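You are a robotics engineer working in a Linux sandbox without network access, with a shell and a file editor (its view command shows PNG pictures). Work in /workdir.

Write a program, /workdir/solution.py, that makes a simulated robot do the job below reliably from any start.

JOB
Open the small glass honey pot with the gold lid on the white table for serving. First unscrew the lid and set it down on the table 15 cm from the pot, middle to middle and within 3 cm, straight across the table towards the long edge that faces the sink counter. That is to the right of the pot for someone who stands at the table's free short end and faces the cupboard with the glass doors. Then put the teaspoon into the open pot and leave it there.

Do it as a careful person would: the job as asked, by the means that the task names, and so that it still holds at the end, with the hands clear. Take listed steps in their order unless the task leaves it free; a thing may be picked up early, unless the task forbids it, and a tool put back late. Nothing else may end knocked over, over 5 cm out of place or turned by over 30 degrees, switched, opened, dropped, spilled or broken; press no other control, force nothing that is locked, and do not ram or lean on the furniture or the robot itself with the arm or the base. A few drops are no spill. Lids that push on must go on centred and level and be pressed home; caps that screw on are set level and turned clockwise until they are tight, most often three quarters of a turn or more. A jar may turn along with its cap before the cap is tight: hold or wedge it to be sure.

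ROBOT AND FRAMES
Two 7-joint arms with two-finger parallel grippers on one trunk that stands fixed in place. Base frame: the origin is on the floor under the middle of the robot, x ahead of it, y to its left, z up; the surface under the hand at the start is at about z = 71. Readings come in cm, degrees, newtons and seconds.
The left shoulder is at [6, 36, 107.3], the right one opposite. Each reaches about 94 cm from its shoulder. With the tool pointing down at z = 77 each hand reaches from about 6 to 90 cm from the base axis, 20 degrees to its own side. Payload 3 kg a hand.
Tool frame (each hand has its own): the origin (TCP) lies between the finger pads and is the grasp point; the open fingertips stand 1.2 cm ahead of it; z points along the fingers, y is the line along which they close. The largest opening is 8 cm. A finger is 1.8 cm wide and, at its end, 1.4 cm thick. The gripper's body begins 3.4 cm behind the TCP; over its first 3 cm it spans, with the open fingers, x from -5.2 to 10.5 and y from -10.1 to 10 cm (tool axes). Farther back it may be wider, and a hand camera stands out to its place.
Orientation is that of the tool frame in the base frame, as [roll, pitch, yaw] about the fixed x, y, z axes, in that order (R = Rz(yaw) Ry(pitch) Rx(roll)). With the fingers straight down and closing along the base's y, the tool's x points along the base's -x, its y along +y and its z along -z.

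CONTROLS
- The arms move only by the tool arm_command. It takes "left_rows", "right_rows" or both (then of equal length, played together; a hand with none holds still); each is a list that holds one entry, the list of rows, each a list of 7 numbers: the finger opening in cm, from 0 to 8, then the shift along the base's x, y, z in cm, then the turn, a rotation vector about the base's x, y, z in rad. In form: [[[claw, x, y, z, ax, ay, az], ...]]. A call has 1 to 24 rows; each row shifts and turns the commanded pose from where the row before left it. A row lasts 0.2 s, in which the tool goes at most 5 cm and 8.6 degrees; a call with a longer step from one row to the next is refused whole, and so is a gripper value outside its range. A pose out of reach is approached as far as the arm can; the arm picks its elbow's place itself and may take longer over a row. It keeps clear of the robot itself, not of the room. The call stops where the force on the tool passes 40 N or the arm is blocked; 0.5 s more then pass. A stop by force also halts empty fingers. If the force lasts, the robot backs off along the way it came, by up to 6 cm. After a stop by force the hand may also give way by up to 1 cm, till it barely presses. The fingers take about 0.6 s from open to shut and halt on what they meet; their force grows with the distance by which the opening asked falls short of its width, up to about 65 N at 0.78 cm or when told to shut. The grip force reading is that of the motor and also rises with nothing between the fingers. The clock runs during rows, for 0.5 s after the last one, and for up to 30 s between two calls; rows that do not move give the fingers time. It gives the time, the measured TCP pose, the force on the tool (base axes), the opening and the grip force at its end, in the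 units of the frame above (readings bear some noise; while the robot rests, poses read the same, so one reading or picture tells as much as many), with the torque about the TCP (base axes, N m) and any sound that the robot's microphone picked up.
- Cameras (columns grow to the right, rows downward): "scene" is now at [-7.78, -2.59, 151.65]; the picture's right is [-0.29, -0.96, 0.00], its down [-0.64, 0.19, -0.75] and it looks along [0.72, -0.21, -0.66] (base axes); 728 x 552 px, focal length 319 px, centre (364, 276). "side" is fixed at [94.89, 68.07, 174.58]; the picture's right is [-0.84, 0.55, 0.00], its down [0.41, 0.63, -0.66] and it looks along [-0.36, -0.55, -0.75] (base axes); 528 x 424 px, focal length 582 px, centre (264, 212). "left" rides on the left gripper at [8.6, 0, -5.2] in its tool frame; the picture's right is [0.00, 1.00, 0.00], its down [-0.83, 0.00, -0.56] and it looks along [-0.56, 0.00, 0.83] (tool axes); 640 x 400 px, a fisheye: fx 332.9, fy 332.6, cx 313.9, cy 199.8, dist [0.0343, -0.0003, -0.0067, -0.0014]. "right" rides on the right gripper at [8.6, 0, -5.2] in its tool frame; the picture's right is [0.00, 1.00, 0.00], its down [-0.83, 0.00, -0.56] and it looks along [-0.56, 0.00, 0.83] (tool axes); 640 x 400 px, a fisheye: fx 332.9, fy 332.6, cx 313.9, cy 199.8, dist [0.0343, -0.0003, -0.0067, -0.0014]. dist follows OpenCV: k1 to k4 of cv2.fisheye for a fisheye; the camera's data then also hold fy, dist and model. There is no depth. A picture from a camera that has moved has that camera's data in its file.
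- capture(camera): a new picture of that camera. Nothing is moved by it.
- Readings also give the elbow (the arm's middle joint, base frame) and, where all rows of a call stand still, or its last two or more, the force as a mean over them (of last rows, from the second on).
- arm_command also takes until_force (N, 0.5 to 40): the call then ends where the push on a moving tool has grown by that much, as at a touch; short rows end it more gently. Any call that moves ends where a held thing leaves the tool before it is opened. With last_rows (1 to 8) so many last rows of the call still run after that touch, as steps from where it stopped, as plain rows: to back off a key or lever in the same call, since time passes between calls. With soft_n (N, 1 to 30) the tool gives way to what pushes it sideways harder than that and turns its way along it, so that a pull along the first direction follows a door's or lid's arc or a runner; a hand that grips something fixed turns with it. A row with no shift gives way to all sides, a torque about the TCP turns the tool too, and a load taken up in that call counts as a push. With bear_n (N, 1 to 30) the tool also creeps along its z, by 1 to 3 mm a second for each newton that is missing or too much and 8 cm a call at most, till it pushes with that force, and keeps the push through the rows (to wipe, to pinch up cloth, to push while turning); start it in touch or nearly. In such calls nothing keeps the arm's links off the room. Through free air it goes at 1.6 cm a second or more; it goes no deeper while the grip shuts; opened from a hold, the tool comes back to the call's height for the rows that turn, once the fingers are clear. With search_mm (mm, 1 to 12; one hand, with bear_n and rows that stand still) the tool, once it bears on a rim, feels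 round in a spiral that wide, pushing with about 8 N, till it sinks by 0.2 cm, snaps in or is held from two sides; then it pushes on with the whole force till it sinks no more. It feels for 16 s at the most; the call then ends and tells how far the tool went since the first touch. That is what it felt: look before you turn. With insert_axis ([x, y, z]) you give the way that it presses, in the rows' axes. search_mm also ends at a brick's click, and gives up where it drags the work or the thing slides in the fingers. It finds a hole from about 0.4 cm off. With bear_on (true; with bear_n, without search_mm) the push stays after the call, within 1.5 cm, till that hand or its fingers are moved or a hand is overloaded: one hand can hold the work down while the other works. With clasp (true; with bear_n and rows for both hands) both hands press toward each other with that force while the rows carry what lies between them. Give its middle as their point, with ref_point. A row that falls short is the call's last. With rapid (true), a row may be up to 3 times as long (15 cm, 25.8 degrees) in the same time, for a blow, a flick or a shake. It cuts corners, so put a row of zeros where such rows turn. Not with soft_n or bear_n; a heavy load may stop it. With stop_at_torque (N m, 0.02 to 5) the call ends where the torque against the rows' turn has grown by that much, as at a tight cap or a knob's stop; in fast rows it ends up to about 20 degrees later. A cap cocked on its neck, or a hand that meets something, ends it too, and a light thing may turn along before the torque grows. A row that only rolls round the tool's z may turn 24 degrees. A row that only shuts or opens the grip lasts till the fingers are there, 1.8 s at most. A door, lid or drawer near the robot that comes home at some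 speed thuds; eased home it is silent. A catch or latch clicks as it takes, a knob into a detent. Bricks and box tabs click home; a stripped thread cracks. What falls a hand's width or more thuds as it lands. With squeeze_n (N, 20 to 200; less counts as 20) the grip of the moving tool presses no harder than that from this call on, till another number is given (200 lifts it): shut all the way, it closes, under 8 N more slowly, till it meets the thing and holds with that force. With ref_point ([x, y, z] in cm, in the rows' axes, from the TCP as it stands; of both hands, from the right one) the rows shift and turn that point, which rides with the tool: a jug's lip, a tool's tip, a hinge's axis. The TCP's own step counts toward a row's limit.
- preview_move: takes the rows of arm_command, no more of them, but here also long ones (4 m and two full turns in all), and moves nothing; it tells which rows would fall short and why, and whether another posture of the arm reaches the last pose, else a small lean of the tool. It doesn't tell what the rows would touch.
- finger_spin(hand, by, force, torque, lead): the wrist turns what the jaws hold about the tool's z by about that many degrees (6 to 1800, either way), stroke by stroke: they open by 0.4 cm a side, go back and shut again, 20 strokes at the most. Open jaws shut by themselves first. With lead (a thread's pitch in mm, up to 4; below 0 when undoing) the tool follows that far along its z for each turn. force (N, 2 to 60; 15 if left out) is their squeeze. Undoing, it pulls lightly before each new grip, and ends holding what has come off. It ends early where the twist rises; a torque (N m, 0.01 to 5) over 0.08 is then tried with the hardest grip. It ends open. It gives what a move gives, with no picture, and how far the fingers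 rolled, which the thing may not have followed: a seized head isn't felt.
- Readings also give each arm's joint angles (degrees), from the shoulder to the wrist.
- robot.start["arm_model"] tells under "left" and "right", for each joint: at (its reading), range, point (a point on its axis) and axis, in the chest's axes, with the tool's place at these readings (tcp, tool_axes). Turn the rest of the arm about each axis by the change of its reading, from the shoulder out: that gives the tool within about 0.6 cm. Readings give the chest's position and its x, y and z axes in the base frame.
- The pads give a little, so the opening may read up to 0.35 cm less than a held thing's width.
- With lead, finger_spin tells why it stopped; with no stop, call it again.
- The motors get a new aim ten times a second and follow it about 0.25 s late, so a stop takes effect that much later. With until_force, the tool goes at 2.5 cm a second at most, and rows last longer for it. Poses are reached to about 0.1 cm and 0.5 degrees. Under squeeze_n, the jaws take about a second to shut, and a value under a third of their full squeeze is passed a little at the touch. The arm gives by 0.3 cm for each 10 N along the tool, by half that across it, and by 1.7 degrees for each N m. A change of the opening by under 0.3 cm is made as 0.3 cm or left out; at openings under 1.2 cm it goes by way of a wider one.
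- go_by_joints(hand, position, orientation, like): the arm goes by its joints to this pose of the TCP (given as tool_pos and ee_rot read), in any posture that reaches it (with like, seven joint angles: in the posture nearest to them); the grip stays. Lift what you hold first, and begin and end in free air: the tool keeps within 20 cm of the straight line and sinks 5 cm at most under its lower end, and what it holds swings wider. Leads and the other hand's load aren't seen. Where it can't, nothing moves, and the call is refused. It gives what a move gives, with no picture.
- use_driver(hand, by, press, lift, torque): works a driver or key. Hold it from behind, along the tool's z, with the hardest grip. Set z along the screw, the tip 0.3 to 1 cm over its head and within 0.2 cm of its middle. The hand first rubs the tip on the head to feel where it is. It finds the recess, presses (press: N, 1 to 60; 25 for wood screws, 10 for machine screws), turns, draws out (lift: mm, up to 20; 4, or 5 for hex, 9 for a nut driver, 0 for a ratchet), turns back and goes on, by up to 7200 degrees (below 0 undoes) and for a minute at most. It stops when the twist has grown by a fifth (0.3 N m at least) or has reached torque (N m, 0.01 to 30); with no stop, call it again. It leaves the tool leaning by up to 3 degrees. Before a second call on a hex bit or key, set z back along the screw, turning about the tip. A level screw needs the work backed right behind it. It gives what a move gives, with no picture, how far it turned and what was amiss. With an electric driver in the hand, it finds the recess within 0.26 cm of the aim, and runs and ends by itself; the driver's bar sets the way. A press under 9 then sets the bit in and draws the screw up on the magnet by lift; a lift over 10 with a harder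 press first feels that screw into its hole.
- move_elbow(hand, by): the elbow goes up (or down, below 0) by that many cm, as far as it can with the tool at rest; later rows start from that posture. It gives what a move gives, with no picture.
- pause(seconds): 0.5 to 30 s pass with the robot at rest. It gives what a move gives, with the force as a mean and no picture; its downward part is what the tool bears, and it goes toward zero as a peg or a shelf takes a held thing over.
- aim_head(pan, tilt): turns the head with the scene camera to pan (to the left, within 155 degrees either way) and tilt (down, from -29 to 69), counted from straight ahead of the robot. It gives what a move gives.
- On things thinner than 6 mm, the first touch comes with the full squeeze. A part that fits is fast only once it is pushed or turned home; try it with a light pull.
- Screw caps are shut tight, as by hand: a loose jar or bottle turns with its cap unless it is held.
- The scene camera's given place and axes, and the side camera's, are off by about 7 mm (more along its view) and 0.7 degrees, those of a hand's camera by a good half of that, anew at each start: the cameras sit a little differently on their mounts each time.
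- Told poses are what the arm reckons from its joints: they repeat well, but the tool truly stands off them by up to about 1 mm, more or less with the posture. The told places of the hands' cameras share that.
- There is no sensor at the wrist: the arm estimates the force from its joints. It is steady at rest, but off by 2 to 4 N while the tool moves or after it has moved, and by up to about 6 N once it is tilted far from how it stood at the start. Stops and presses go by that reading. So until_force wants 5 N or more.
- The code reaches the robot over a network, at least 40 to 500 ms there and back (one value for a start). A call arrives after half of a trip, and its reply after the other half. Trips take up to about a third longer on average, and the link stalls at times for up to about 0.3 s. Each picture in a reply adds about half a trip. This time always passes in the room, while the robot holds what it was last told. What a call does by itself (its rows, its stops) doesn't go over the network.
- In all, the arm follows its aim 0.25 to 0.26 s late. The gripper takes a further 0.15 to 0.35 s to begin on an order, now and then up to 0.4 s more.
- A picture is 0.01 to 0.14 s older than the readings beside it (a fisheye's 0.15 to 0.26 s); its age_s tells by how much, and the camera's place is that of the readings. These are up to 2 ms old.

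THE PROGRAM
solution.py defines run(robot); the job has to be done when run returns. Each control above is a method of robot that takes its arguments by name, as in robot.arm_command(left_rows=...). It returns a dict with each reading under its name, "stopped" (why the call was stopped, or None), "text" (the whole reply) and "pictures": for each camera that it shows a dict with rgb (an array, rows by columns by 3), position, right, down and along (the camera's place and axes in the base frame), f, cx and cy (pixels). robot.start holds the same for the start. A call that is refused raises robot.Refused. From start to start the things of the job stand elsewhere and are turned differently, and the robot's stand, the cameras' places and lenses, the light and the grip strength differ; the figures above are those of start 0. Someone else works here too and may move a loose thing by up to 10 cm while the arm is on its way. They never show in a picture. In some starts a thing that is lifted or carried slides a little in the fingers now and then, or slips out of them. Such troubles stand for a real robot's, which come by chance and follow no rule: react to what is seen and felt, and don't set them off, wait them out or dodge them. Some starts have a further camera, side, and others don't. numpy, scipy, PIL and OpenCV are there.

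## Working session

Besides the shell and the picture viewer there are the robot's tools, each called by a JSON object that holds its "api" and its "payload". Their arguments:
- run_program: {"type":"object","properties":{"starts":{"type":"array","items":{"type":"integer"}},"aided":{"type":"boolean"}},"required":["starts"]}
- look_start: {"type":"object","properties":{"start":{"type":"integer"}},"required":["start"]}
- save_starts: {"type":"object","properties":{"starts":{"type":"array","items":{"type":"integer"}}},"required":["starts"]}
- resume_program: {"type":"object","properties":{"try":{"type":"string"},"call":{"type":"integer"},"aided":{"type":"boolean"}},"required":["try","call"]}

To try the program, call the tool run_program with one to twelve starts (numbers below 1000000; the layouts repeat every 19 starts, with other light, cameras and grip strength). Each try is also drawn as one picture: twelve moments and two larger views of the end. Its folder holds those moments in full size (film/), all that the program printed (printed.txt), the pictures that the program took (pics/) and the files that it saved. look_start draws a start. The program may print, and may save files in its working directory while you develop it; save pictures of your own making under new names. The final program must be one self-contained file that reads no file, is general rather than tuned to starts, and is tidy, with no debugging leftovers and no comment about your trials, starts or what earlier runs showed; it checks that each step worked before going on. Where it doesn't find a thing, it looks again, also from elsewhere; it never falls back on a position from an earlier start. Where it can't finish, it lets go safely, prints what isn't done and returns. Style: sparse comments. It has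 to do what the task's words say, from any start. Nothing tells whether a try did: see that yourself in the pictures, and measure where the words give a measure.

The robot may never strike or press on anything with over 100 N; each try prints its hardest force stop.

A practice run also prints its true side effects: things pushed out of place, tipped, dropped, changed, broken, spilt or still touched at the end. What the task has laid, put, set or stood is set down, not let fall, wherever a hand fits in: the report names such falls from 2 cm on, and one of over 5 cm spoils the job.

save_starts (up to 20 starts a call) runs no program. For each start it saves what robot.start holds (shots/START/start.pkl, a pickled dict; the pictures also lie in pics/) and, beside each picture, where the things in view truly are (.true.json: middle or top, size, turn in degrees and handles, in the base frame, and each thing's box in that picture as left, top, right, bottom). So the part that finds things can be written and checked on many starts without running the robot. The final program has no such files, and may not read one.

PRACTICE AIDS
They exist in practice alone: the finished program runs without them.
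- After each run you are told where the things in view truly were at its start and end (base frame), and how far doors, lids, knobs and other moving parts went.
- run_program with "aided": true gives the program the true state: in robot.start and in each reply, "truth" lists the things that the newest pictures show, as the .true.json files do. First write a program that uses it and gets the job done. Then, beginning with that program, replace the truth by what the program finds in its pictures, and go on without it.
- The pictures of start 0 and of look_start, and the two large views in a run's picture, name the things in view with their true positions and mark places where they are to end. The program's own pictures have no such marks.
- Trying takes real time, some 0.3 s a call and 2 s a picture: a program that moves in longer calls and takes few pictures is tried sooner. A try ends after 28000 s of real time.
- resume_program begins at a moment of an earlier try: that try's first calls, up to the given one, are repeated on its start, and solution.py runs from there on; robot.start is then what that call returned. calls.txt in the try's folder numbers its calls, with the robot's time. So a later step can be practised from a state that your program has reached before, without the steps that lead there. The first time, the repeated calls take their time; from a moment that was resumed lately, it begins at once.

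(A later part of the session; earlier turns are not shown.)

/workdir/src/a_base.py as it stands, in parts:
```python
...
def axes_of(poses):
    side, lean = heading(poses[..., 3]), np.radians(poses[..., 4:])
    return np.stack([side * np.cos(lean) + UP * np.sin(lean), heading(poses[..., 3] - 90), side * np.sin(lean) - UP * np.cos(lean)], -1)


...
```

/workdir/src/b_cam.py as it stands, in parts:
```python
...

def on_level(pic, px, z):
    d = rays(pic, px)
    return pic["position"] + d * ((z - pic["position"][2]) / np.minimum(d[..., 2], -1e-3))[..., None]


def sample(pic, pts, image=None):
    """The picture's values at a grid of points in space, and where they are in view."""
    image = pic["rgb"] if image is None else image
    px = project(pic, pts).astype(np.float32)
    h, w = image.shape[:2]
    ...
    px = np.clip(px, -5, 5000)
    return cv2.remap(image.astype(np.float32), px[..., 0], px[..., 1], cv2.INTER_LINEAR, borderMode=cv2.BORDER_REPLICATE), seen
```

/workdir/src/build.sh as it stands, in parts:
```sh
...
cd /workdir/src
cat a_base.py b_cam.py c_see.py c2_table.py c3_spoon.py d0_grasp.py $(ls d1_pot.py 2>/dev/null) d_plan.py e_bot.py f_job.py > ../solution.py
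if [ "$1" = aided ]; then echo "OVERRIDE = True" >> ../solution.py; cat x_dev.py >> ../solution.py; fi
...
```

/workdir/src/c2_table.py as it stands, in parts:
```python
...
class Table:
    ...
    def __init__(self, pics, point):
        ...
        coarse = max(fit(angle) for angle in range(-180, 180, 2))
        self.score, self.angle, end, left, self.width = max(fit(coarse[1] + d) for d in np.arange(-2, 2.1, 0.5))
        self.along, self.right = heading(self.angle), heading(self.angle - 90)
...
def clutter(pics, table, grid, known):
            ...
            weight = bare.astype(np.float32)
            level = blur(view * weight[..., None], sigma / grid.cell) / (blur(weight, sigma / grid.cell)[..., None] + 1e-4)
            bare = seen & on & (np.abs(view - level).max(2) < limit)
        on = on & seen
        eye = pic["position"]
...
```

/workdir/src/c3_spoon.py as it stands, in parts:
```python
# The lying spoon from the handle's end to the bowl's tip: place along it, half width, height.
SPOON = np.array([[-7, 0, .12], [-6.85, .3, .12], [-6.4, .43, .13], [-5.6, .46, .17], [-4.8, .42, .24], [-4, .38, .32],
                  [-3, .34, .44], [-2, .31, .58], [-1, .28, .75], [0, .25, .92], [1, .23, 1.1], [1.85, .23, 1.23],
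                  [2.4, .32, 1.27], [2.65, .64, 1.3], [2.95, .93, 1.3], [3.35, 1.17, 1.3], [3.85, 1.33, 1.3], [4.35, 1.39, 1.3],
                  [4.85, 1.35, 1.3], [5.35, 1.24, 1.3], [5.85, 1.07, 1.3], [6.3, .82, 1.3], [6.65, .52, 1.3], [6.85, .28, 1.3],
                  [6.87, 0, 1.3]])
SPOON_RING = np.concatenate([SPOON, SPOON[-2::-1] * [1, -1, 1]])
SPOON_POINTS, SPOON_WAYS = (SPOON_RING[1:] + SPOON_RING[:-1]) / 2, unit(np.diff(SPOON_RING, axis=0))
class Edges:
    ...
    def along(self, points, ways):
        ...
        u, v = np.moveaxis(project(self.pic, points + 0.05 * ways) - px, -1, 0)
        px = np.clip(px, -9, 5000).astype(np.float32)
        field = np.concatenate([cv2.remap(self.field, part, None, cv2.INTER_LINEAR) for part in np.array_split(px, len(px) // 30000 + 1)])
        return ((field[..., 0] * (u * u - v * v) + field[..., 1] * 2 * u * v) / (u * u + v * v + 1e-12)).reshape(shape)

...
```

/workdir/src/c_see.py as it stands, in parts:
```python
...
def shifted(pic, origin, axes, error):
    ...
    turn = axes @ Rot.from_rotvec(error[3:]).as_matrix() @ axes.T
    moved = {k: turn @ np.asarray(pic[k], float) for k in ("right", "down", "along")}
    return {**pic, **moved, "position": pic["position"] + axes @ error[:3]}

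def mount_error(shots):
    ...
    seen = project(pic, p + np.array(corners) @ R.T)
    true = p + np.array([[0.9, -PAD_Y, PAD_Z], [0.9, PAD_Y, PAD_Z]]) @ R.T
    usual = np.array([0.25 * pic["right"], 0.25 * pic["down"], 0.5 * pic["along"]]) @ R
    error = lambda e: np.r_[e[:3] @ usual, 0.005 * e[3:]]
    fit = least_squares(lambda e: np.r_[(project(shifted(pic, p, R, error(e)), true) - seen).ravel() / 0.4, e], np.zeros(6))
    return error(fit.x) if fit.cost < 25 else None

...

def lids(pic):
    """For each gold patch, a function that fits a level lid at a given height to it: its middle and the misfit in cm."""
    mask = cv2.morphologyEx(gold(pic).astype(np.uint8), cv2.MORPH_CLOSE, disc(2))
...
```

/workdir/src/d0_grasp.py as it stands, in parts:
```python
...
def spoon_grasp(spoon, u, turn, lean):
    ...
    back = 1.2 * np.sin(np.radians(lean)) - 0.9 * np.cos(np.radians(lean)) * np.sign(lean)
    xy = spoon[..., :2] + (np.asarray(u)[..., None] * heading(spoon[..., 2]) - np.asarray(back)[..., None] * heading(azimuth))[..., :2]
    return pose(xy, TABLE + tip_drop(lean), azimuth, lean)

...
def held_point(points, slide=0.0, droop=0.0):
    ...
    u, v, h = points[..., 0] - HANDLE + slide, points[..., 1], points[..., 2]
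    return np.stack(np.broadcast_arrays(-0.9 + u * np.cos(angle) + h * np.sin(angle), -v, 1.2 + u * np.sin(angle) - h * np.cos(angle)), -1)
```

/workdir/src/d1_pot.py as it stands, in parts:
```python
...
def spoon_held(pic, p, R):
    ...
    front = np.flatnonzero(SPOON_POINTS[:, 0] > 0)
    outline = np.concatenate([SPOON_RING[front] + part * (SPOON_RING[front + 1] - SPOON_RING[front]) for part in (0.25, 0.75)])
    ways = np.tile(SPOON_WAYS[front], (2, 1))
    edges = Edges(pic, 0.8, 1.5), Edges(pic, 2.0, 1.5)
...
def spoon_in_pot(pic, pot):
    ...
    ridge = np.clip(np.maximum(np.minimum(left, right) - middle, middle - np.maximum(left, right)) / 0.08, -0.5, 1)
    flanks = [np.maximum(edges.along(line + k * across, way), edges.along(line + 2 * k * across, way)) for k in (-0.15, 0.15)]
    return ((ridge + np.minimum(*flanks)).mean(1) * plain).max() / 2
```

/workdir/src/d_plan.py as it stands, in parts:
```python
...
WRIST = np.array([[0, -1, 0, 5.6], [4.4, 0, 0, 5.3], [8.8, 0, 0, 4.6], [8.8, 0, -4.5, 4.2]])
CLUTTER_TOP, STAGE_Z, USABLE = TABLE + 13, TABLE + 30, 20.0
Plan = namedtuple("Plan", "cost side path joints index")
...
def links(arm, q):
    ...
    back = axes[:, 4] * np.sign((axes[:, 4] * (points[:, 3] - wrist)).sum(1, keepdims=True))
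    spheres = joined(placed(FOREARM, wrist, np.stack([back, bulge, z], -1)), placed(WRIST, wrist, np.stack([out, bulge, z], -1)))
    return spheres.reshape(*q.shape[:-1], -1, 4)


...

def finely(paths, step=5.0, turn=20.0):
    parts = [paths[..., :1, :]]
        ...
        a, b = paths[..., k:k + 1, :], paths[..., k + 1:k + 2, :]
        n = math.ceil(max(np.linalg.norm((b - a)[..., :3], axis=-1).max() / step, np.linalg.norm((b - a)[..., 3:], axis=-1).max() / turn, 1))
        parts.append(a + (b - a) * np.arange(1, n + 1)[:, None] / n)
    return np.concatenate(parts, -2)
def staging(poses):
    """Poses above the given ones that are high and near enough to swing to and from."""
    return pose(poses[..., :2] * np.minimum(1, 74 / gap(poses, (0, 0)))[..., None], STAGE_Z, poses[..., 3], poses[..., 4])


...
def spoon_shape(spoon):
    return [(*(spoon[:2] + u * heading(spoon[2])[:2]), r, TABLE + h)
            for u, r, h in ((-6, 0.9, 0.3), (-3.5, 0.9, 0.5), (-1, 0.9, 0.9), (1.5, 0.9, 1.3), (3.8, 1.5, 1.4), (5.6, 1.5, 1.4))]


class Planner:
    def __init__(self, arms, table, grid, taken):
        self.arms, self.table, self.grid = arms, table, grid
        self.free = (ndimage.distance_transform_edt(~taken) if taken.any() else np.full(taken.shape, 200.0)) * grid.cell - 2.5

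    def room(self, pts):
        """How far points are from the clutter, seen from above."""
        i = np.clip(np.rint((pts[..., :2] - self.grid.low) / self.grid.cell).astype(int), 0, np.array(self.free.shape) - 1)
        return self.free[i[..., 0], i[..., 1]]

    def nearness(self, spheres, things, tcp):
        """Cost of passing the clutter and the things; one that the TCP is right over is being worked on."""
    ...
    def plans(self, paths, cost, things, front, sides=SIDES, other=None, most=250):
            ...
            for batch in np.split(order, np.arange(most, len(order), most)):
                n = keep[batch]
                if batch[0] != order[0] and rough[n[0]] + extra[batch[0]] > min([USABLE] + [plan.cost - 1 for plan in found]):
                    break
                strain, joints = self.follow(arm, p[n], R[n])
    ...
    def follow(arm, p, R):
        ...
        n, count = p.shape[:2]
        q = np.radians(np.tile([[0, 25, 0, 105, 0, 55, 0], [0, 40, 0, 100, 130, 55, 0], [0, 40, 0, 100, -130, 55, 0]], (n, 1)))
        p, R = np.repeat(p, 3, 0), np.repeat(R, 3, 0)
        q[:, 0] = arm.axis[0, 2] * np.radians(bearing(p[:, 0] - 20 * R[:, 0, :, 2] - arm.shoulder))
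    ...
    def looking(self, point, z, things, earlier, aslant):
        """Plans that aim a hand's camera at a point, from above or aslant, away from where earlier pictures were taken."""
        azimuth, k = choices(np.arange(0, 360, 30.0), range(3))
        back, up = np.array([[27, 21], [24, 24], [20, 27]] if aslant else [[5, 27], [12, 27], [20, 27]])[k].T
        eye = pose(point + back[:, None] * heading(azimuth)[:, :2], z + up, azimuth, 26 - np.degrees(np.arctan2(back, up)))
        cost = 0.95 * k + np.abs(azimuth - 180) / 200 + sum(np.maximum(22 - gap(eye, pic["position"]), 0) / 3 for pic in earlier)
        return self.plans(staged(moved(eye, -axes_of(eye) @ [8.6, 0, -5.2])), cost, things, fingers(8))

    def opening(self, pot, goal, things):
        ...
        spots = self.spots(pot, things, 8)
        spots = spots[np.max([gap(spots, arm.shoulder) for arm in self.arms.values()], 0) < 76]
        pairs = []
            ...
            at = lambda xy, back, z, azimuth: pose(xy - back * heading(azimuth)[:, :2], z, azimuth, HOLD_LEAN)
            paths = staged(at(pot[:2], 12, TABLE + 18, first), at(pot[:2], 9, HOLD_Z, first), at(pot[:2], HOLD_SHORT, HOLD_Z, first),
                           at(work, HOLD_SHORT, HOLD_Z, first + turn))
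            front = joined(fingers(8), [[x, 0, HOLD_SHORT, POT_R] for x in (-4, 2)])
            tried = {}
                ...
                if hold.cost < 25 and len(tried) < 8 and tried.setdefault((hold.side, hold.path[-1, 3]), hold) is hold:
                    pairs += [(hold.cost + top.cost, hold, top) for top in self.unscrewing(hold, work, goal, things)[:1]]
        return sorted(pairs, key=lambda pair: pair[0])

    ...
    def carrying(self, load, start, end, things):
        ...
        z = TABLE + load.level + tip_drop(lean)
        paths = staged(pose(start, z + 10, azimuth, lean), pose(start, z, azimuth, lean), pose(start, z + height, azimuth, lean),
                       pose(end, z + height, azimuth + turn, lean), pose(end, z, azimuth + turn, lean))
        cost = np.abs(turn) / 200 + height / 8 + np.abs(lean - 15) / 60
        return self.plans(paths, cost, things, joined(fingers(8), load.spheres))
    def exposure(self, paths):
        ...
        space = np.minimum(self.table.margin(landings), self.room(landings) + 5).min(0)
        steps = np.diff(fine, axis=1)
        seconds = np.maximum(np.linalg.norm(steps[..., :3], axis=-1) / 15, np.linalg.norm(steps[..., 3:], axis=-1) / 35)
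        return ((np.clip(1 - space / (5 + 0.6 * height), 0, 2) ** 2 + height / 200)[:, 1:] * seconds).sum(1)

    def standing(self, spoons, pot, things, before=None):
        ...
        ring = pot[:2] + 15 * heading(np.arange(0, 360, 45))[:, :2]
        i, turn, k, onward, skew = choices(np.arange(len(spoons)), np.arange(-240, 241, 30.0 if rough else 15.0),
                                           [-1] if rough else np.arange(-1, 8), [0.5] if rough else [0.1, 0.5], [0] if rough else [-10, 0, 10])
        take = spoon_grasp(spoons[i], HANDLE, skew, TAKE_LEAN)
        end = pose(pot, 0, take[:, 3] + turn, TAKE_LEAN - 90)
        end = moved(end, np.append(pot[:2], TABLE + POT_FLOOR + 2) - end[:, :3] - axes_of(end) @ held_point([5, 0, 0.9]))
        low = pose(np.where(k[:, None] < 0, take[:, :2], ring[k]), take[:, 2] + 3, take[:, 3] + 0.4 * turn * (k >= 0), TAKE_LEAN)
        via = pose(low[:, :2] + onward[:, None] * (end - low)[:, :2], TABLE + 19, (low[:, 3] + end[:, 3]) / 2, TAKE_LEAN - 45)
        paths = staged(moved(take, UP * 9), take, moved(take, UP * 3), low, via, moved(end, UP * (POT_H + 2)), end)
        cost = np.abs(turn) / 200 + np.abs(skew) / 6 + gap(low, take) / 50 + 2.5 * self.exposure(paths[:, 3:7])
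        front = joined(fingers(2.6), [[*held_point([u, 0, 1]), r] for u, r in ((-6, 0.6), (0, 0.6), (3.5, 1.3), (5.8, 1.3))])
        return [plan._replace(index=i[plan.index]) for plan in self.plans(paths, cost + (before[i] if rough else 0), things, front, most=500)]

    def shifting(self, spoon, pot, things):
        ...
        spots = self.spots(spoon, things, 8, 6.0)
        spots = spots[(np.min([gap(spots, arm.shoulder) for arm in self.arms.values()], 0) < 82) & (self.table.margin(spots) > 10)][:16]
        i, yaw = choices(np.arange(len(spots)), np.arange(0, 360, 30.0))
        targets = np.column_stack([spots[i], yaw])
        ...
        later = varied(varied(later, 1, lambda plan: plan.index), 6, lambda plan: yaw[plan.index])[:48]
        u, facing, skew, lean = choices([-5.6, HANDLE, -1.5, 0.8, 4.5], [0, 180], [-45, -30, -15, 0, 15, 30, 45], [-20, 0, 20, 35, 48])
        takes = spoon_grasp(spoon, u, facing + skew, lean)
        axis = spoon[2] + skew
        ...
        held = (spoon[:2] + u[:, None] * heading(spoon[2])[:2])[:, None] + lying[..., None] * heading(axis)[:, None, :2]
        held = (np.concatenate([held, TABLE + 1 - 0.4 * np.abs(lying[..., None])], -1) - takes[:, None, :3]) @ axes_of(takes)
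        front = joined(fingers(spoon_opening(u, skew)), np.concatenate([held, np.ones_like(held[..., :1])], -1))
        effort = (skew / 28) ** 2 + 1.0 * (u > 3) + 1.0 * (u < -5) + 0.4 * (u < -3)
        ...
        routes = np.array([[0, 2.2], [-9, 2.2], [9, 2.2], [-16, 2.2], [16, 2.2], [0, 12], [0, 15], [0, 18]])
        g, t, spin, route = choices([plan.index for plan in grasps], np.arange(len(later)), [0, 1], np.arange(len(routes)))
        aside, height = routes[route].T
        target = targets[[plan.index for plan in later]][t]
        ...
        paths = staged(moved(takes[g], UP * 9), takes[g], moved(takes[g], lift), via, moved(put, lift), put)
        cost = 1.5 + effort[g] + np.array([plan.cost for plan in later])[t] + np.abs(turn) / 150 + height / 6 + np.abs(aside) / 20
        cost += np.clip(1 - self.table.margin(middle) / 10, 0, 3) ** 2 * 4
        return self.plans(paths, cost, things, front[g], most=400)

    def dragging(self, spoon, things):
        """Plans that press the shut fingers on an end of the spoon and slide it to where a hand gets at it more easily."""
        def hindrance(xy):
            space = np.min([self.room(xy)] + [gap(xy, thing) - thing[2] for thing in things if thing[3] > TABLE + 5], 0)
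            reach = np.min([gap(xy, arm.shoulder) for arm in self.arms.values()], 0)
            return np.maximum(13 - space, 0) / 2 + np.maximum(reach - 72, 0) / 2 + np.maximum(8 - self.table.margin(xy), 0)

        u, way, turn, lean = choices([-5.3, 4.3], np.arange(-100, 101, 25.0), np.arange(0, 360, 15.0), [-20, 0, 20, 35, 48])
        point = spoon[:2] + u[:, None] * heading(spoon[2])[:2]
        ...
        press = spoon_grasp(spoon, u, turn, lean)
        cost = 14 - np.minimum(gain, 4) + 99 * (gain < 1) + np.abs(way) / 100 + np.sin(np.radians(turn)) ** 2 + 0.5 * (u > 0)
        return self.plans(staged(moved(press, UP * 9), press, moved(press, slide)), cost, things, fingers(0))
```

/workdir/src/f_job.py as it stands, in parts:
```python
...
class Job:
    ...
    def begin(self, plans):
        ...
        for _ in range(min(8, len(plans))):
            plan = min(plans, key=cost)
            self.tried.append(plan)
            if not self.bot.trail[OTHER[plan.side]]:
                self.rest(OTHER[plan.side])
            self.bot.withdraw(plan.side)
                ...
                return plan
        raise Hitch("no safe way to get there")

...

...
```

```bash
cd /workdir/src && python t6.py os | sed 's/ t [0-9.]* / /g' > /tmp/t6_before.txt; rm -rf ../src_bak_2030; cp -r ../src ../src_bak_2030; python - <<'E'
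from ed import sub
sub('a_base.py','''    return np.stack([side * np.cos(lean) + UP * np.sin(lean), heading(poses[..., 3] - 90), side * np.sin(lean) - UP * np.cos(lean)], -1)
''','''    x, z = side * np.cos(lean) + UP * np.sin(lean), side * np.sin(lean) - UP * np.cos(lean)
    return np.stack([x, heading(poses[..., 3] - 90), z], -1)
''')
sub('b_cam.py','''def on_level(pic, px, z):
    d = rays(pic, px)
    return pic["position"] + d * ((z - pic["position"][2]) / np.minimum(d[..., 2], -1e-3))[..., None]


''','')
sub('b_cam.py','''    image = pic["rgb"] if image is None else image
''','''    image = (pic["rgb"] if image is None else image).astype(np.float32)
''')
sub('b_cam.py','cv2.remap(image.astype(np.float32), px[..., 0]','cv2.remap(image, px[..., 0]')
sub('c_see.py','''    moved = {k: turn @ np.asarray(pic[k], float) for k in ("right", "down", "along")}
    return {**pic, **moved,''','''    turned = {k: turn @ np.asarray(pic[k], float) for k in ("right", "down", "along")}
    return {**pic, **turned,''')
sub('c_see.py','''    fit = least_squares(lambda e: np.r_[(project(shifted(pic, p, R, error(e)), true) - seen).ravel() / 0.4, e], np.zeros(6))
''','''    misfit = lambda e: np.r_[(project(shifted(pic, p, R, error(e)), corners_at) - seen).ravel() / 0.4, e]
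    fit = least_squares(misfit, np.zeros(6))
''')
sub('c_see.py','    true = p + np.array(','    corners_at = p + np.array(')
sub('c_see.py','"""For each gold patch, a function that fits a level lid at a given height to it: its middle and the misfit in cm."""',
 '"""For each gold patch, a function that fits a level lid at a given height to it: its middle and the misfit."""')
s=open('c_see.py').read()
a=s.index('def lids(pic)')
s=s[:a]+s[a:].replace('body','patch').replace('each gold patch','each gold patch')
open('c_see.py','w').write(s)
sub('c2_table.py','''            level = blur(view * weight[..., None], sigma / grid.cell) / (blur(weight, sigma / grid.cell)[..., None] + 1e-4)
''','''            level = blur(view * weight[..., None], sigma / grid.cell)
            level /= blur(weight, sigma / grid.cell)[..., None] + 1e-4
''')
sub('c2_table.py','self.score, self.angle, end','_, self.angle, end')
s=open('c3_spoon.py').read()
a,b=s.index('SPOON = np.array'),s.index('SPOON_RING =')
s=s[:a]+'''SPOON = np.array([[-7, 0, .12], [-6.85, .3, .12], [-6.4, .43, .13], [-5.6, .46, .17], [-4.8, .42, .24],
                  [-4, .38, .32], [-3, .34, .44], [-2, .31, .58], [-1, .28, .75], [0, .25, .92],
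                  [1, .23, 1.1], [1.85, .23, 1.23], [2.4, .32, 1.27], [2.65, .64, 1.3], [2.95, .93, 1.3],
                  [3.35, 1.17, 1.3], [3.85, 1.33, 1.3], [4.35, 1.39, 1.3], [4.85, 1.35, 1.3], [5.35, 1.24, 1.3],
                  [5.85, 1.07, 1.3], [6.3, .82, 1.3], [6.65, .52, 1.3], [6.85, .28, 1.3], [6.87, 0, 1.3]])
'''+s[b:]
open('c3_spoon.py','w').write(s)
sub('c3_spoon.py','''        px = np.clip(px, -9, 5000).astype(np.float32)
        field = np.concatenate([cv2.remap(self.field, part, None, cv2.INTER_LINEAR) for part in np.array_split(px, len(px) // 30000 + 1)])
''','''        parts = np.array_split(np.clip(px, -9, 5000).astype(np.float32), len(px) // 30000 + 1)
        field = np.concatenate([cv2.remap(self.field, part, None, cv2.INTER_LINEAR) for part in parts])
''')
sub('d0_grasp.py','''    xy = spoon[..., :2] + (np.asarray(u)[..., None] * heading(spoon[..., 2]) - np.asarray(back)[..., None] * heading(azimuth))[..., :2]
    return pose(xy, TABLE''','''    shift = np.asarray(u)[..., None] * heading(spoon[..., 2]) - np.asarray(back)[..., None] * heading(azimuth)
    return pose(spoon[..., :2] + shift[..., :2], TABLE''')
sub('d0_grasp.py','''    return np.stack(np.broadcast_arrays(-0.9 + u * np.cos(angle) + h * np.sin(angle), -v, 1.2 + u * np.sin(angle) - h * np.cos(angle)), -1)
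''','''    x, z = -0.9 + u * np.cos(angle) + h * np.sin(angle), 1.2 + u * np.sin(angle) - h * np.cos(angle)
    return np.stack(np.broadcast_arrays(x, -v, z), -1)
''')
sub('d1_pot.py','''    outline = np.concatenate([SPOON_RING[front] + part * (SPOON_RING[front + 1] - SPOON_RING[front]) for part in (0.25, 0.75)])
''','''    outline = np.concatenate([(1 - part) * SPOON_RING[front] + part * SPOON_RING[front + 1] for part in (0.25, 0.75)])
''')
sub('d1_pot.py','''    flanks = [np.maximum(edges.along(line + k * across, way), edges.along(line + 2 * k * across, way)) for k in (-0.15, 0.15)]
''','''    flanks = [np.maximum(*[edges.along(line + sign * k * across, way) for k in (0.15, 0.3)]) for sign in (-1, 1)]
''')
f='d_plan.py'
sub(f,'''    spheres = joined(placed(FOREARM, wrist, np.stack([back, bulge, z], -1)), placed(WRIST, wrist, np.stack([out, bulge, z], -1)))
''','''    spheres = joined(placed(FOREARM, wrist, np.stack([back, bulge, z], -1)),
                     placed(WRIST, wrist, np.stack([out, bulge, z], -1)))
''')
sub(f,'''def finely(paths,''','''def spans(steps):
    """The lengths and the angles of steps between poses."""
    return np.linalg.norm(steps[..., :3], axis=-1), np.linalg.norm(steps[..., 3:], axis=-1)


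def finely(paths,''')
sub(f,'''        n = math.ceil(max(np.linalg.norm((b - a)[..., :3], axis=-1).max() / step, np.linalg.norm((b - a)[..., 3:], axis=-1).max() / turn, 1))
''','''        length, angle = spans(b - a)
        n = math.ceil(max(length.max() / step, angle.max() / turn, 1))
''')
sub(f,'''        steps = np.diff(fine, axis=1)
        seconds = np.maximum(np.linalg.norm(steps[..., :3], axis=-1) / 15, np.linalg.norm(steps[..., 3:], axis=-1) / 35)
''','''        length, angle = spans(np.diff(fine, axis=1))
        seconds = np.maximum(length / 15, angle / 35)
''')
sub(f,'''    return pose(poses[..., :2] * np.minimum(1, 74 / gap(poses, (0, 0)))[..., None], STAGE_Z, poses[..., 3], poses[..., 4])
''','''    xy = poses[..., :2] * np.minimum(1, 74 / gap(poses, (0, 0)))[..., None]
    return pose(xy, STAGE_Z, poses[..., 3], poses[..., 4])
''')
sub(f,'''    return [(*(spoon[:2] + u * heading(spoon[2])[:2]), r, TABLE + h)
            for u, r, h in ((-6, 0.9, 0.3), (-3.5, 0.9, 0.5), (-1, 0.9, 0.9), (1.5, 0.9, 1.3), (3.8, 1.5, 1.4), (5.6, 1.5, 1.4))]
''','''    parts = (-6, 0.9, 0.3), (-3.5, 0.9, 0.5), (-1, 0.9, 0.9), (1.5, 0.9, 1.3), (3.8, 1.5, 1.4), (5.6, 1.5, 1.4)
    return [(*(spoon[:2] + u * heading(spoon[2])[:2]), r, TABLE + h) for u, r, h in parts]
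''')
sub(f,'''        self.free = (ndimage.distance_transform_edt(~taken) if taken.any() else np.full(taken.shape, 200.0)) * grid.cell - 2.5
''','''        cells = ndimage.distance_transform_edt(~taken) if taken.any() else np.full(taken.shape, 200.0)
        self.free = cells * grid.cell - 2.5
''')
sub(f,'''        i = np.clip(np.rint((pts[..., :2] - self.grid.low) / self.grid.cell).astype(int), 0, np.array(self.free.shape) - 1)
''','''        i = np.rint((pts[..., :2] - self.grid.low) / self.grid.cell).astype(int)
        i = np.clip(i, 0, np.array(self.free.shape) - 1)
''')
sub(f,'''                n = keep[batch]
                if batch[0] != order[0] and rough[n[0]] + extra[batch[0]] > min([USABLE] + [plan.cost - 1 for plan in found]):
''','''                n, to_beat = keep[batch], min([USABLE] + [plan.cost - 1 for plan in found])
                if batch[0] != order[0] and rough[n[0]] + extra[batch[0]] > to_beat:
''')
sub(f,'''        q = np.radians(np.tile([[0, 25, 0, 105, 0, 55, 0], [0, 40, 0, 100, 130, 55, 0], [0, 40, 0, 100, -130, 55, 0]], (n, 1)))
''','''        q = np.radians(np.tile(POSTURES, (n, 1)))
''')
sub(f,'''CLUTTER_TOP, STAGE_Z''','''POSTURES = [[0, 25, 0, 105, 0, 55, 0], [0, 40, 0, 100, 130, 55, 0], [0, 40, 0, 100, -130, 55, 0]]
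CLUTTER_TOP, STAGE_Z''')
sub(f,'"""Plans that aim a hand\'s camera at a point, from above or aslant, away from where earlier pictures were taken."""',
 '"""Plans that aim a hand\'s camera at a point, from above or aslant, away from the earlier pictures\' places."""')
sub(f,'''        eye = pose(point + back[:, None] * heading(azimuth)[:, :2], z + up, azimuth, 26 - np.degrees(np.arctan2(back, up)))
        cost = 0.95 * k + np.abs(azimuth - 180) / 200 + sum(np.maximum(22 - gap(eye, pic["position"]), 0) / 3 for pic in earlier)
''','''        lean = 26 - np.degrees(np.arctan2(back, up))
        eye = pose(point + back[:, None] * heading(azimuth)[:, :2], z + up, azimuth, lean)
        cost = 0.95 * k + np.abs(azimuth - 180) / 200
        cost += sum(np.maximum(22 - gap(eye, pic["position"]), 0) / 3 for pic in earlier)
''')
sub(f,'''            paths = staged(at(pot[:2], 12, TABLE + 18, first), at(pot[:2], 9, HOLD_Z, first), at(pot[:2], HOLD_SHORT, HOLD_Z, first),
                           at(work, HOLD_SHORT, HOLD_Z, first + turn))
''','''            paths = staged(at(pot[:2], 12, TABLE + 18, first), at(pot[:2], 9, HOLD_Z, first),
                           at(pot[:2], HOLD_SHORT, HOLD_Z, first), at(work, HOLD_SHORT, HOLD_Z, first + turn))
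''')
sub(f,'''                    pairs += [(hold.cost + top.cost, hold, top) for top in self.unscrewing(hold, work, goal, things)[:1]]
''','''                    tops = self.unscrewing(hold, work, goal, things)
                    pairs += [(hold.cost + top.cost, hold, top) for top in tops[:1]]
''')
sub(f,'''        paths = staged(pose(start, z + 10, azimuth, lean), pose(start, z, azimuth, lean), pose(start, z + height, azimuth, lean),
                       pose(end, z + height, azimuth + turn, lean), pose(end, z, azimuth + turn, lean))
''','''        take, put, lift = pose(start, z, azimuth, lean), pose(end, z, azimuth + turn, lean), UP * height[:, None]
        paths = staged(moved(take, UP * 10), take, moved(take, lift), moved(put, lift), put)
''')
sub(f,'''        i, turn, k, onward, skew = choices(np.arange(len(spoons)), np.arange(-240, 241, 30.0 if rough else 15.0),
                                           [-1] if rough else np.arange(-1, 8), [0.5] if rough else [0.1, 0.5], [0] if rough else [-10, 0, 10])
''','''        ways = ([-1], [0.5], [0]) if rough else (np.arange(-1, 8), [0.1, 0.5], [-10, 0, 10])
        i, turn, k, onward, skew = choices(np.arange(len(spoons)), np.arange(-240, 241, 30.0 if rough else 15.0), *ways)
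''')
sub(f,'''        end = pose(pot, 0, take[:, 3] + turn, TAKE_LEAN - 90)
        end = moved(end, np.append(pot[:2], TABLE + POT_FLOOR + 2) - end[:, :3] - axes_of(end) @ held_point([5, 0, 0.9]))
        low = pose(np.where(k[:, None] < 0, take[:, :2], ring[k]), take[:, 2] + 3, take[:, 3] + 0.4 * turn * (k >= 0), TAKE_LEAN)
        via = pose(low[:, :2] + onward[:, None] * (end - low)[:, :2], TABLE + 19, (low[:, 3] + end[:, 3]) / 2, TAKE_LEAN - 45)
''','''        end = pose(pot, TABLE + POT_FLOOR + 2, take[:, 3] + turn, TAKE_LEAN - 90)
        end = moved(end, -axes_of(end) @ held_point([5, 0, 0.9]))
        low = np.where(k[:, None] < 0, take[:, :2], ring[k])
        low = pose(low, take[:, 2] + 3, take[:, 3] + 0.4 * turn * (k >= 0), TAKE_LEAN)
        via = pose(low + onward[:, None] * (end - low), TABLE + 19, (low[:, 3] + end[:, 3]) / 2, TAKE_LEAN - 45)
''')
sub(f,'''        front = joined(fingers(2.6), [[*held_point([u, 0, 1]), r] for u, r in ((-6, 0.6), (0, 0.6), (3.5, 1.3), (5.8, 1.3))])
        return [plan._replace(index=i[plan.index]) for plan in self.plans(paths, cost + (before[i] if rough else 0), things, front, most=500)]
''','''        held = [[*held_point([u, 0, 1]), r] for u, r in ((-6, 0.6), (0, 0.6), (3.5, 1.3), (5.8, 1.3))]
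        plans = self.plans(paths, cost + (before[i] if rough else 0), things, joined(fingers(2.6), held), most=500)
        return [plan._replace(index=i[plan.index]) for plan in plans]
''')
sub(f,'''        spots = spots[(np.min([gap(spots, arm.shoulder) for arm in self.arms.values()], 0) < 82) & (self.table.margin(spots) > 10)][:16]
''','''        spots = spots[(self.reach(spots).min(0) < 82) & (self.table.margin(spots) > 10)][:16]
''')
sub(f,'spots[np.max([gap(spots, arm.shoulder) for arm in self.arms.values()], 0) < 76]','spots[self.reach(spots).max(0) < 76]')
sub(f,'''    def nearness(self''','''    def reach(self, pts):
        """How far points are from each shoulder, seen from above."""
        return np.array([gap(pts, arm.shoulder) for arm in self.arms.values()])

    def nearness(self''')
sub(f,'''        u, facing, skew, lean = choices([-5.6, HANDLE, -1.5, 0.8, 4.5], [0, 180], [-45, -30, -15, 0, 15, 30, 45], [-20, 0, 20, 35, 48])
''','''        u, facing, skew, lean = choices([-5.6, HANDLE, -1.5, 0.8, 4.5], [0, 180], np.arange(-45, 46, 15), LEANS)
''')
sub(f,'POSTURES = ','LEANS = [-20, 0, 20, 35, 48]\nPOSTURES = ')
sub(f,'np.arange(0, 360, 15.0), [-20, 0, 20, 35, 48])','np.arange(0, 360, 15.0), LEANS)')
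sub(f,'''        held = (np.concatenate([held, TABLE + 1 - 0.4 * np.abs(lying[..., None])], -1) - takes[:, None, :3]) @ axes_of(takes)
''','''        held = np.concatenate([held, TABLE + 1 - 0.4 * np.abs(lying[..., None])], -1)
        held = (held - takes[:, None, :3]) @ axes_of(takes)
''')
sub(f,'''        g, t, spin, route = choices([plan.index for plan in grasps], np.arange(len(later)), [0, 1], np.arange(len(routes)))
''','''        g, t, spin, route = choices([plan.index for plan in grasps], range(len(later)), [0, 1], range(len(routes)))
''')
sub(f,'''        cost = 1.5 + effort[g] + np.array([plan.cost for plan in later])[t] + np.abs(turn) / 150 + height / 6 + np.abs(aside) / 20
        cost += np.clip(1 - self.table.margin(middle) / 10, 0, 3) ** 2 * 4
''','''        cost = 1.5 + effort[g] + np.array([plan.cost for plan in later])[t] + np.abs(turn) / 150 + height / 6
        cost += np.abs(aside) / 20 + np.clip(1 - self.table.margin(middle) / 10, 0, 3) ** 2 * 4
''')
sub(f,'"""Plans that press the shut fingers on an end of the spoon and slide it to where a hand gets at it more easily."""',
 '"""Plans that press the shut fingers on an end of the spoon and slide it to where it is easier to take."""')
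sub(f,'''            reach = np.min([gap(xy, arm.shoulder) for arm in self.arms.values()], 0)
            return np.maximum(13 - space, 0) / 2 + np.maximum(reach - 72, 0) / 2 + np.maximum(8 - self.table.margin(xy), 0)
''','''            faults = [(13 - space) / 2, (self.reach(xy).min(0) - 72) / 2, 8 - self.table.margin(xy)]
            return np.maximum(faults, 0).sum(0)
''')
sub(f,'''        cost = 14 - np.minimum(gain, 4) + 99 * (gain < 1) + np.abs(way) / 100 + np.sin(np.radians(turn)) ** 2 + 0.5 * (u > 0)
''','''        cost = 14 - np.minimum(gain, 4) + 99 * (gain < 1)
        cost += np.abs(way) / 100 + np.sin(np.radians(turn)) ** 2 + 0.5 * (u > 0)
''')
f='f_job.py'
sub(f,'''            plan = min(plans, key=cost)
            self.tried.append(plan)
            if not self.bot.trail[OTHER[plan.side]]:
                self.rest(OTHER[plan.side])
            self.bot.withdraw(plan.side)
            if self.bot.swing(plan.side, plan.path[0], plan.joints[0]) and self.bot.can_follow(plan.side, plan.path[1:]):
''','''            plan = min(plans, key=cost)
            side = plan.side
            self.tried.append(plan)
            if not self.bot.trail[OTHER[side]]:
                self.rest(OTHER[side])
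            self.bot.withdraw(side)
            if self.bot.swing(side, plan.path[0], plan.joints[0]) and self.bot.can_follow(side, plan.path[1:]):
''')
sub(f,'''        return [self.bot.picture(side) for side in SIDES] + [self.bot.call("capture", camera="scene")["pictures"]["scene"]]
''','''        pics = [self.bot.picture(side) for side in SIDES]
        return pics + [self.bot.call("capture", camera="scene")["pictures"]["scene"]]
''')
sub(f,'''                found = [(score - 0.1 * sum(gap(spoon, old) < 2 for old in self.ruled_out), spoon) for spoon, score in found]
''','''                found = [(score - self.doubt(spoon), spoon) for spoon, score in found]
''')
sub(f,'''    def find_spoon(self''','''    def doubt(self, spoon):
        return 0.1 * sum(gap(spoon, old) < 2 for old in self.ruled_out)

    def find_spoon(self''')
sub(f,'''        pic = self.look(self.pot if self.capped or gap(self.lid, self.pot) > 20 else (2 * self.pot + self.lid) / 3, TABLE + 6)
''','''        both = not self.capped and gap(self.lid, self.pot) <= 20
        pic = self.look((2 * self.pot + self.lid) / 3 if both else self.pot, TABLE + 6)
''')
sub(f,'''        hold = self.begin([hold._replace(cost=cost) for cost, hold, _ in self.planner.opening(self.pot, self.goal(), things)])
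''','''        pairs = self.planner.opening(self.pot, self.goal(), things)
        hold = self.begin([hold._replace(cost=cost) for cost, hold, _ in pairs])
''')
sub(f,'''        hold = hold._replace(path=np.array([*hold.path[:3], moved(grip, shift), here]), joints=np.radians([bot.read(side, "joint angles")]))
''','''        hold = hold._replace(path=np.array([*hold.path[:3], moved(grip, shift), here]),
                             joints=np.radians([bot.read(side, "joint angles")]))
''')
sub(f,'''        self.spoon = np.append(ridden(self.spoon[:2], take[[0, 1, 3]], put[[0, 1, 3]]), self.spoon[2] + put[3] - take[3])
''','''        xy = ridden(self.spoon[:2], take[[0, 1, 3]], put[[0, 1, 3]])
        self.spoon = np.append(xy, self.spoon[2] + put[3] - take[3])
''')
E
./build.sh && awk 'length>120 {print FNR": "length": "$0}' ../solution.py; python t6.py os | sed 's/ t [0-9.]* / /g' > /tmp/t6_after.txt; diff /tmp/t6_before.txt /tmp/t6_after.txt && echo same; head -12 /tmp/t6_after.txt; grep -n "on_level" *.py | head
```

```text
same
0 open 1.0 way 0 az -105.0 -105.0 left c 0.0 q [ 2. 60.  6. 94. 77. 86. 27.] | top [-120.  -25.] goal right c 1.0 q [  27.   40.    8.  120.   47.   28. -130.]
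0 stand right c 5.5 q [ 92.  62. -53. 103. -26.  24. 108.] skew 0 turn 75 low 0 exp 0.28 | shift right c 4.5 q [ 34.  64. -10.  78.  27.  20. -23.] [ 77.47   1.74  72.44 263.   -20.  ] [ 76.08  -3.53  74.64 210.   -20.  ]
1 open 1.2 way 0 az -60.0 -60.0 left c 0.0 q [ 16.  57.   5.  99. 134.  65.  14.] | top [-90. -25.] goal right c 1.2 q [  27.   42.   -1.  115.   64.   26. -124.]
1 stand NONE | shift left c 5.5 q [ 14.  70.   4.  64. -58.  33. -89.] [83.56 14.13 72.5  51.   35.  ] [83.74 15.42 74.7  30.   35.  ]
2 open 2.1 way 0 az -30.0 -30.0 right c 0.0 q [ 66.  57.  -7.  99. -84.  82. -25.] | top [-45. -25.] temp left c 2.1 q [  27.   66.   -4.   63.   21.   72. -151.]
2 stand NONE | shift right c 6.9 q [  13.   76.   22.   48.  -24.   80. -179.] [  81.8    -4.     72.44 -124.    -20.  ] [ 71.32  -8.82  74.64  30.   -20.  ]
3 open 5.6 way 13 az -75.0 -75.0 left c 3.1 q [  4.  60.  11.  92. 106.  68.  23.] | top [-105.  -25.] temp right c 2.5 q [  25.   52.   -4.   92.   34.   52. -137.]
3 stand left c 6.5 q [ 50.  74. -40.  59. -20.  57. 105.] skew 0 turn -75 low 8 exp 0.91 | shift left c 9.4 q [19. 57.  7. 89. 53. 56. 44.] [ 89.78  28.11  72.47 -47.    48.  ] [  59.89   -1.45   87.47 -120.     48.  ]
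4 open 2.7 way 0 az 75.0 75.0 right c 0.0 q [  2.  60.   7.  93. 104.  72.  25.] | top [ 60. -25.] temp left c 2.7 q [ 25.  67.  -0.  70.  34.  26. -64.]
4 stand right c 3.8 q [ -14.   52.   33.   96.   48.   42. -123.] skew 0 turn 165 low 11 exp 0.32
6 open 2.5 way 0 az 60.0 60.0 right c 0.0 q [ 35.  78.  -0.  55. 144.  45.  26.] | top [ 45. -25.] temp left c 2.5 q [  4.  78.  -1.  45.  31.  52. -90.]
6 stand right c 2.5 q [ 18.  73.  32.  59.  39.  23. -93.] skew 0 turn -75 low 0 exp 0.44
```

```bash
cd /workdir/src && ./build.sh dev
```

```text
(no output)
```

{"api": "run_program", "payload": {"starts": [6004,6005,6006,6007,6009,6011,6012,6014,6016,6017,6018,6021], "aided": true}}

```text
start 6004: the program ran to its end; ended at 247 s after 168 calls; force stops 0; side effects: none; picture: runs/035_start6004/film.png
truly, at the start (base frame, cm): honey jar middle [60.2, 8.1, 75.8], turned -135.0 degrees; lid middle [60.2, 8.1, 80.2], turned -135.0 degrees; work table top [119.2, -39.2, 71.0], turned -135.0 degrees; teaspoon middle [77.6, 2.8, 71.7], turned 83.0 degrees; honey jar top [60.2, 8.1, 71.4], turned -135.0 degrees; plastic cup middle [82.0, -31.0, 76.0], turned -135.0 degrees; plastic cup middle [87.6, -22.5, 76.0], turned -95.0 degrees
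truly, at the end (base frame, cm): honey jar middle [60.2, 8.1, 75.8], turned -135.0 degrees; lid middle [49.8, -2.4, 71.7], turned 165.0 degrees; work table top [119.2, -39.2, 71.0], turned -135.0 degrees; teaspoon middle [58.8, 7.5, 78.2], turned 18.0 degrees; honey jar top [60.2, 8.1, 71.4], turned -135.0 degrees
Done.

start 6005: the program ran to its end; ended at 269 s after 167 calls; force stops 0; side effects: none; picture: runs/035_start6005/film.png
truly, at the start (base frame, cm): honey jar middle [69.0, 0.4, 75.8], turned -135.0 degrees; lid middle [69.0, 0.4, 80.2], turned -135.0 degrees; teaspoon middle [83.4, 13.3, 71.7], turned 81.0 degrees; honey jar top [69.0, 0.4, 71.4], turned -135.0 degrees
truly, at the end (base frame, cm): honey jar middle [69.0, 0.4, 75.8], turned -135.0 degrees; lid middle [58.4, -10.0, 71.7], turned 107.0 degrees; work table top [126.2, -46.3, 71.0], turned -135.0 degrees; teaspoon middle [68.3, -0.9, 78.2], turned 66.0 degrees; honey jar top [69.0, 0.4, 71.4], turned -135.0 degrees
Done.

start 6006: the program ran to its end; ended at 336 s after 211 calls; force stops 0; side effects: none; picture: runs/035_start6006/film.png
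truly, at the start (base frame, cm): honey jar middle [52.7, 4.0, 75.8], turned -135.0 degrees; lid middle [52.7, 4.0, 80.2], turned -135.0 degrees; work table top [119.2, -46.3, 71.0], turned -135.0 degrees; teaspoon middle [82.0, -3.7, 71.7], turned -124.0 degrees; honey jar top [52.7, 4.0, 71.4], turned -135.0 degrees; plastic cup middle [80.6, -36.8, 76.0], turned -135.0 degrees; plastic cup middle [86.3, -28.3, 76.0], turned -95.0 degrees
truly, at the end (base frame, cm): honey jar middle [52.7, 4.0, 75.8], turned -135.0 degrees; lid middle [42.2, -6.8, 71.7], turned 167.0 degrees; work table top [119.2, -46.3, 71.0], turned -135.0 degrees; teaspoon middle [51.1, 4.2, 78.2], turned -28.0 degrees; honey jar top [52.7, 4.0, 71.4], turned -135.0 degrees
Looking again: the teaspoon is not where it lay
Looking again: stopped in row 19 (right hand): the held thing left the tool; the commanded pose is now the measured one
Done.

start 6007: the program ran to its end; ended at 249 s after 154 calls; force stops 0; side effects: none; picture: runs/035_start6007/film.png
truly, at the start (base frame, cm): honey jar middle [81.2, 11.8, 75.8], turned -135.0 degrees; lid middle [81.2, 11.8, 80.2], turned -135.0 degrees; work table top [122.7, -42.8, 71.0], turned -135.0 degrees; teaspoon middle [91.0, 26.8, 71.7], turned -47.0 degrees; honey jar top [81.2, 11.8, 71.4], turned -135.0 degrees; plastic cup middle [80.8, -29.8, 76.0], turned -135.0 degrees; plastic cup middle [86.4, -21.3, 76.0], turned -95.0 degrees; jug lid middle [99.8, -34.8, 88.2], turned -35.0 degrees; plastic cup middle [95.6, -16.4, 76.0], turned -55.0 degrees
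truly, at the end (base frame, cm): honey jar middle [81.5, 12.2, 75.8], turned -131.0 degrees; lid middle [70.6, 1.6, 71.7], turned 164.0 degrees; work table top [122.7, -42.8, 71.0], turned -135.0 degrees; teaspoon middle [82.2, 13.6, 78.2], turned -117.0 degrees; honey jar top [81.5, 12.2, 71.4], turned -131.0 degrees
Done.

start 6009: the program ran to its end; ended at 312 s after 187 calls; force stops 0; side effects: none; picture: runs/035_start6009/film.png
truly, at the start (base frame, cm): honey jar middle [85.8, 0.1, 75.8], turned -135.0 degrees; lid middle [85.8, 0.1, 80.2], turned -135.0 degrees; work table top [119.2, -39.2, 71.0], turned -135.0 degrees; teaspoon middle [56.3, 9.2, 71.7], turned 48.0 degrees; honey jar top [85.8, 0.1, 71.4], turned -135.0 degrees
truly, at the end (base frame, cm): honey jar middle [85.8, 0.1, 75.8], turned -133.0 degrees; lid middle [75.0, -10.6, 71.7], turned 180.0 degrees; work table top [119.2, -39.2, 71.0], turned -135.0 degrees; teaspoon middle [86.7, 1.4, 78.3], turned -116.0 degrees; honey jar top [85.8, 0.1, 71.4], turned -133.0 degrees
Looking again: stopped in row 8 (left hand): the held thing left the tool; the commanded pose is now the measured one
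Done.

start 6011: the program ran to its end; ended at 425 s after 281 calls; force stops 0; side effects: none; picture: runs/035_start6011/film.png
truly, at the start (base frame, cm): honey jar middle [73.1, -15.7, 75.8], turned -135.0 degrees; lid middle [73.1, -15.7, 80.2], turned -135.0 degrees; work table top [119.1, -46.3, 71.0], turned -135.0 degrees; teaspoon middle [75.7, 9.5, 71.7], turned -128.0 degrees; honey jar top [73.1, -15.7, 71.4], turned -135.0 degrees
truly, at the end (base frame, cm): honey jar middle [73.1, -15.7, 75.8], turned -135.0 degrees; lid middle [62.8, -26.2, 71.7], turned 102.0 degrees; work table top [119.1, -46.3, 71.0], turned -135.0 degrees; teaspoon middle [74.6, -15.7, 78.2], turned -168.0 degrees; honey jar top [73.1, -15.7, 71.4], turned -135.0 degrees
Looking again: stopped in row 4 (left hand): the held thing left the tool; the commanded pose is now the measured one
Looking again: stopped in row 8 (left hand): the held thing left the tool; the commanded pose is now the measured one
Done.

start 6012: the program ran to its end; ended at 300 s after 172 calls; force stops 0; side effects: none; picture: runs/035_start6012/film.png
truly, at the start (base frame, cm): honey jar middle [78.7, -2.3, 75.8], turned -135.0 degrees; lid middle [78.7, -2.3, 80.2], turned -135.0 degrees; work table top [122.7, -42.8, 71.0], turned -135.0 degrees; teaspoon middle [79.0, 24.8, 71.7], turned -16.0 degrees; honey jar top [78.7, -2.3, 71.4], turned -135.0 degrees
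truly, at the end (base frame, cm): honey jar middle [78.8, -2.3, 75.8], turned -135.0 degrees; lid middle [68.2, -13.0, 71.7], turned 164.0 degrees; work table top [122.7, -42.8, 71.0], turned -135.0 degrees; teaspoon middle [78.8, -3.8, 78.2], turned 88.0 degrees; honey jar top [78.8, -2.3, 71.4], turned -135.0 degrees
Looking again: stopped in row 6 (left hand): the held thing left the tool; the commanded pose is now the measured one
Done.

start 6014: the program ran to its end; ended at 560 s after 317 calls; force stops 0; side effects: none; picture: runs/035_start6014/film.png
truly, at the start (base frame, cm): honey jar middle [85.5, 5.7, 75.8], turned -135.0 degrees; lid middle [85.5, 5.7, 80.2], turned -135.0 degrees; work table top [126.2, -46.3, 71.0], turned -135.0 degrees; teaspoon middle [89.4, -6.3, 71.7], turned 172.0 degrees; honey jar top [85.5, 5.7, 71.4], turned -135.0 degrees
truly, at the end (base frame, cm): honey jar middle [85.4, 5.8, 75.8], turned -135.0 degrees; lid middle [74.8, -4.6, 71.7], turned 105.0 degrees; work table top [126.2, -46.3, 71.0], turned -135.0 degrees; teaspoon middle [84.3, 4.6, 78.3], turned 48.0 degrees; honey jar top [85.4, 5.8, 71.4], turned -135.0 degrees
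Looking again: stopped in row 4 (right hand): the held thing left the tool; the commanded pose is now the measured one
Looking again: stopped in row 6 (right hand): the held thing left the tool; the commanded pose is now the measured one
Looking again: stopped in row 4 (right hand): the held thing left the tool; the commanded pose is now the measured one
Done.

start 6016: the program ran to its end; ended at 316 s after 195 calls; force stops 0; side effects: none; picture: runs/035_start6016/film.png
truly, at the start (base frame, cm): honey jar middle [74.9, 24.1, 75.8], turned -135.0 degrees; lid middle [74.9, 24.1, 80.2], turned -135.0 degrees; work table top [122.7, -42.8, 71.0], turned -135.0 degrees; teaspoon middle [87.7, 18.8, 71.7], turned -58.0 degrees; honey jar top [74.9, 24.1, 71.4], turned -135.0 degrees
truly, at the end (base frame, cm): honey jar middle [75.0, 24.1, 75.8], turned -135.0 degrees; lid middle [64.7, 13.4, 71.7], turned 164.0 degrees; work table top [122.7, -42.8, 71.0], turned -135.0 degrees; teaspoon middle [74.2, 22.9, 78.2], turned 60.0 degrees; honey jar top [75.0, 24.1, 71.4], turned -135.0 degrees
Done.

start 6017: the program ran to its end; ended at 347 s after 219 calls; force stops 0; side effects: none; picture: runs/035_start6017/film.png
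truly, at the start (base frame, cm): honey jar middle [75.0, 7.6, 75.8], turned -135.0 degrees; lid middle [75.0, 7.6, 80.2], turned -135.0 degrees; teaspoon middle [85.7, 26.0, 71.7], turned -108.0 degrees; honey jar top [75.0, 7.6, 71.4], turned -135.0 degrees
truly, at the end (base frame, cm): honey jar middle [75.0, 7.5, 75.8], turned -135.0 degrees; lid middle [64.7, -2.5, 71.7], turned -138.0 degrees; work table top [122.7, -42.8, 71.0], turned -135.0 degrees; teaspoon middle [75.2, 6.1, 78.2], turned 88.0 degrees; honey jar top [75.0, 7.5, 71.4], turned -135.0 degrees
Done.

start 6018: the program ran to its end; ended at 365 s after 203 calls; force stops 0; side effects: none; picture: runs/035_start6018/film.png
truly, at the start (base frame, cm): honey jar middle [72.1, -3.7, 75.8], turned -135.0 degrees; lid middle [72.1, -3.7, 80.2], turned -135.0 degrees; teaspoon middle [82.7, 1.6, 71.7], turned 125.0 degrees; honey jar top [72.1, -3.7, 71.4], turned -135.0 degrees; plastic cup middle [90.5, -45.3, 76.0], turned -135.0 degrees
truly, at the end (base frame, cm): honey jar middle [72.0, -3.8, 75.8], turned -135.0 degrees; lid middle [61.4, -14.2, 71.7], turned 165.0 degrees; work table top [122.7, -42.8, 71.0], turned -135.0 degrees; teaspoon middle [71.2, -5.1, 78.2], turned 66.0 degrees; honey jar top [72.0, -3.8, 71.4], turned -135.0 degrees
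Done.

start 6021: the program ran to its end; ended at 296 s after 169 calls; force stops 0; side effects: none; picture: runs/035_start6021/film.png
truly, at the start (base frame, cm): honey jar middle [64.9, 1.7, 75.8], turned -90.0 degrees; lid middle [64.9, 1.7, 80.2], turned -90.0 degrees; teaspoon middle [76.7, 4.1, 71.7], turned 77.0 degrees; honey jar top [64.9, 1.7, 71.4], turned -90.0 degrees
truly, at the end (base frame, cm): honey jar middle [65.0, 1.8, 75.8], turned -90.0 degrees; lid middle [64.7, -13.2, 71.7], turned -153.0 degrees; work table top [122.0, -18.5, 71.0], turned -90.0 degrees; teaspoon middle [64.9, 0.2, 78.2], turned 88.0 degrees; honey jar top [65.0, 1.8, 71.4], turned -90.0 degrees
Done.
```

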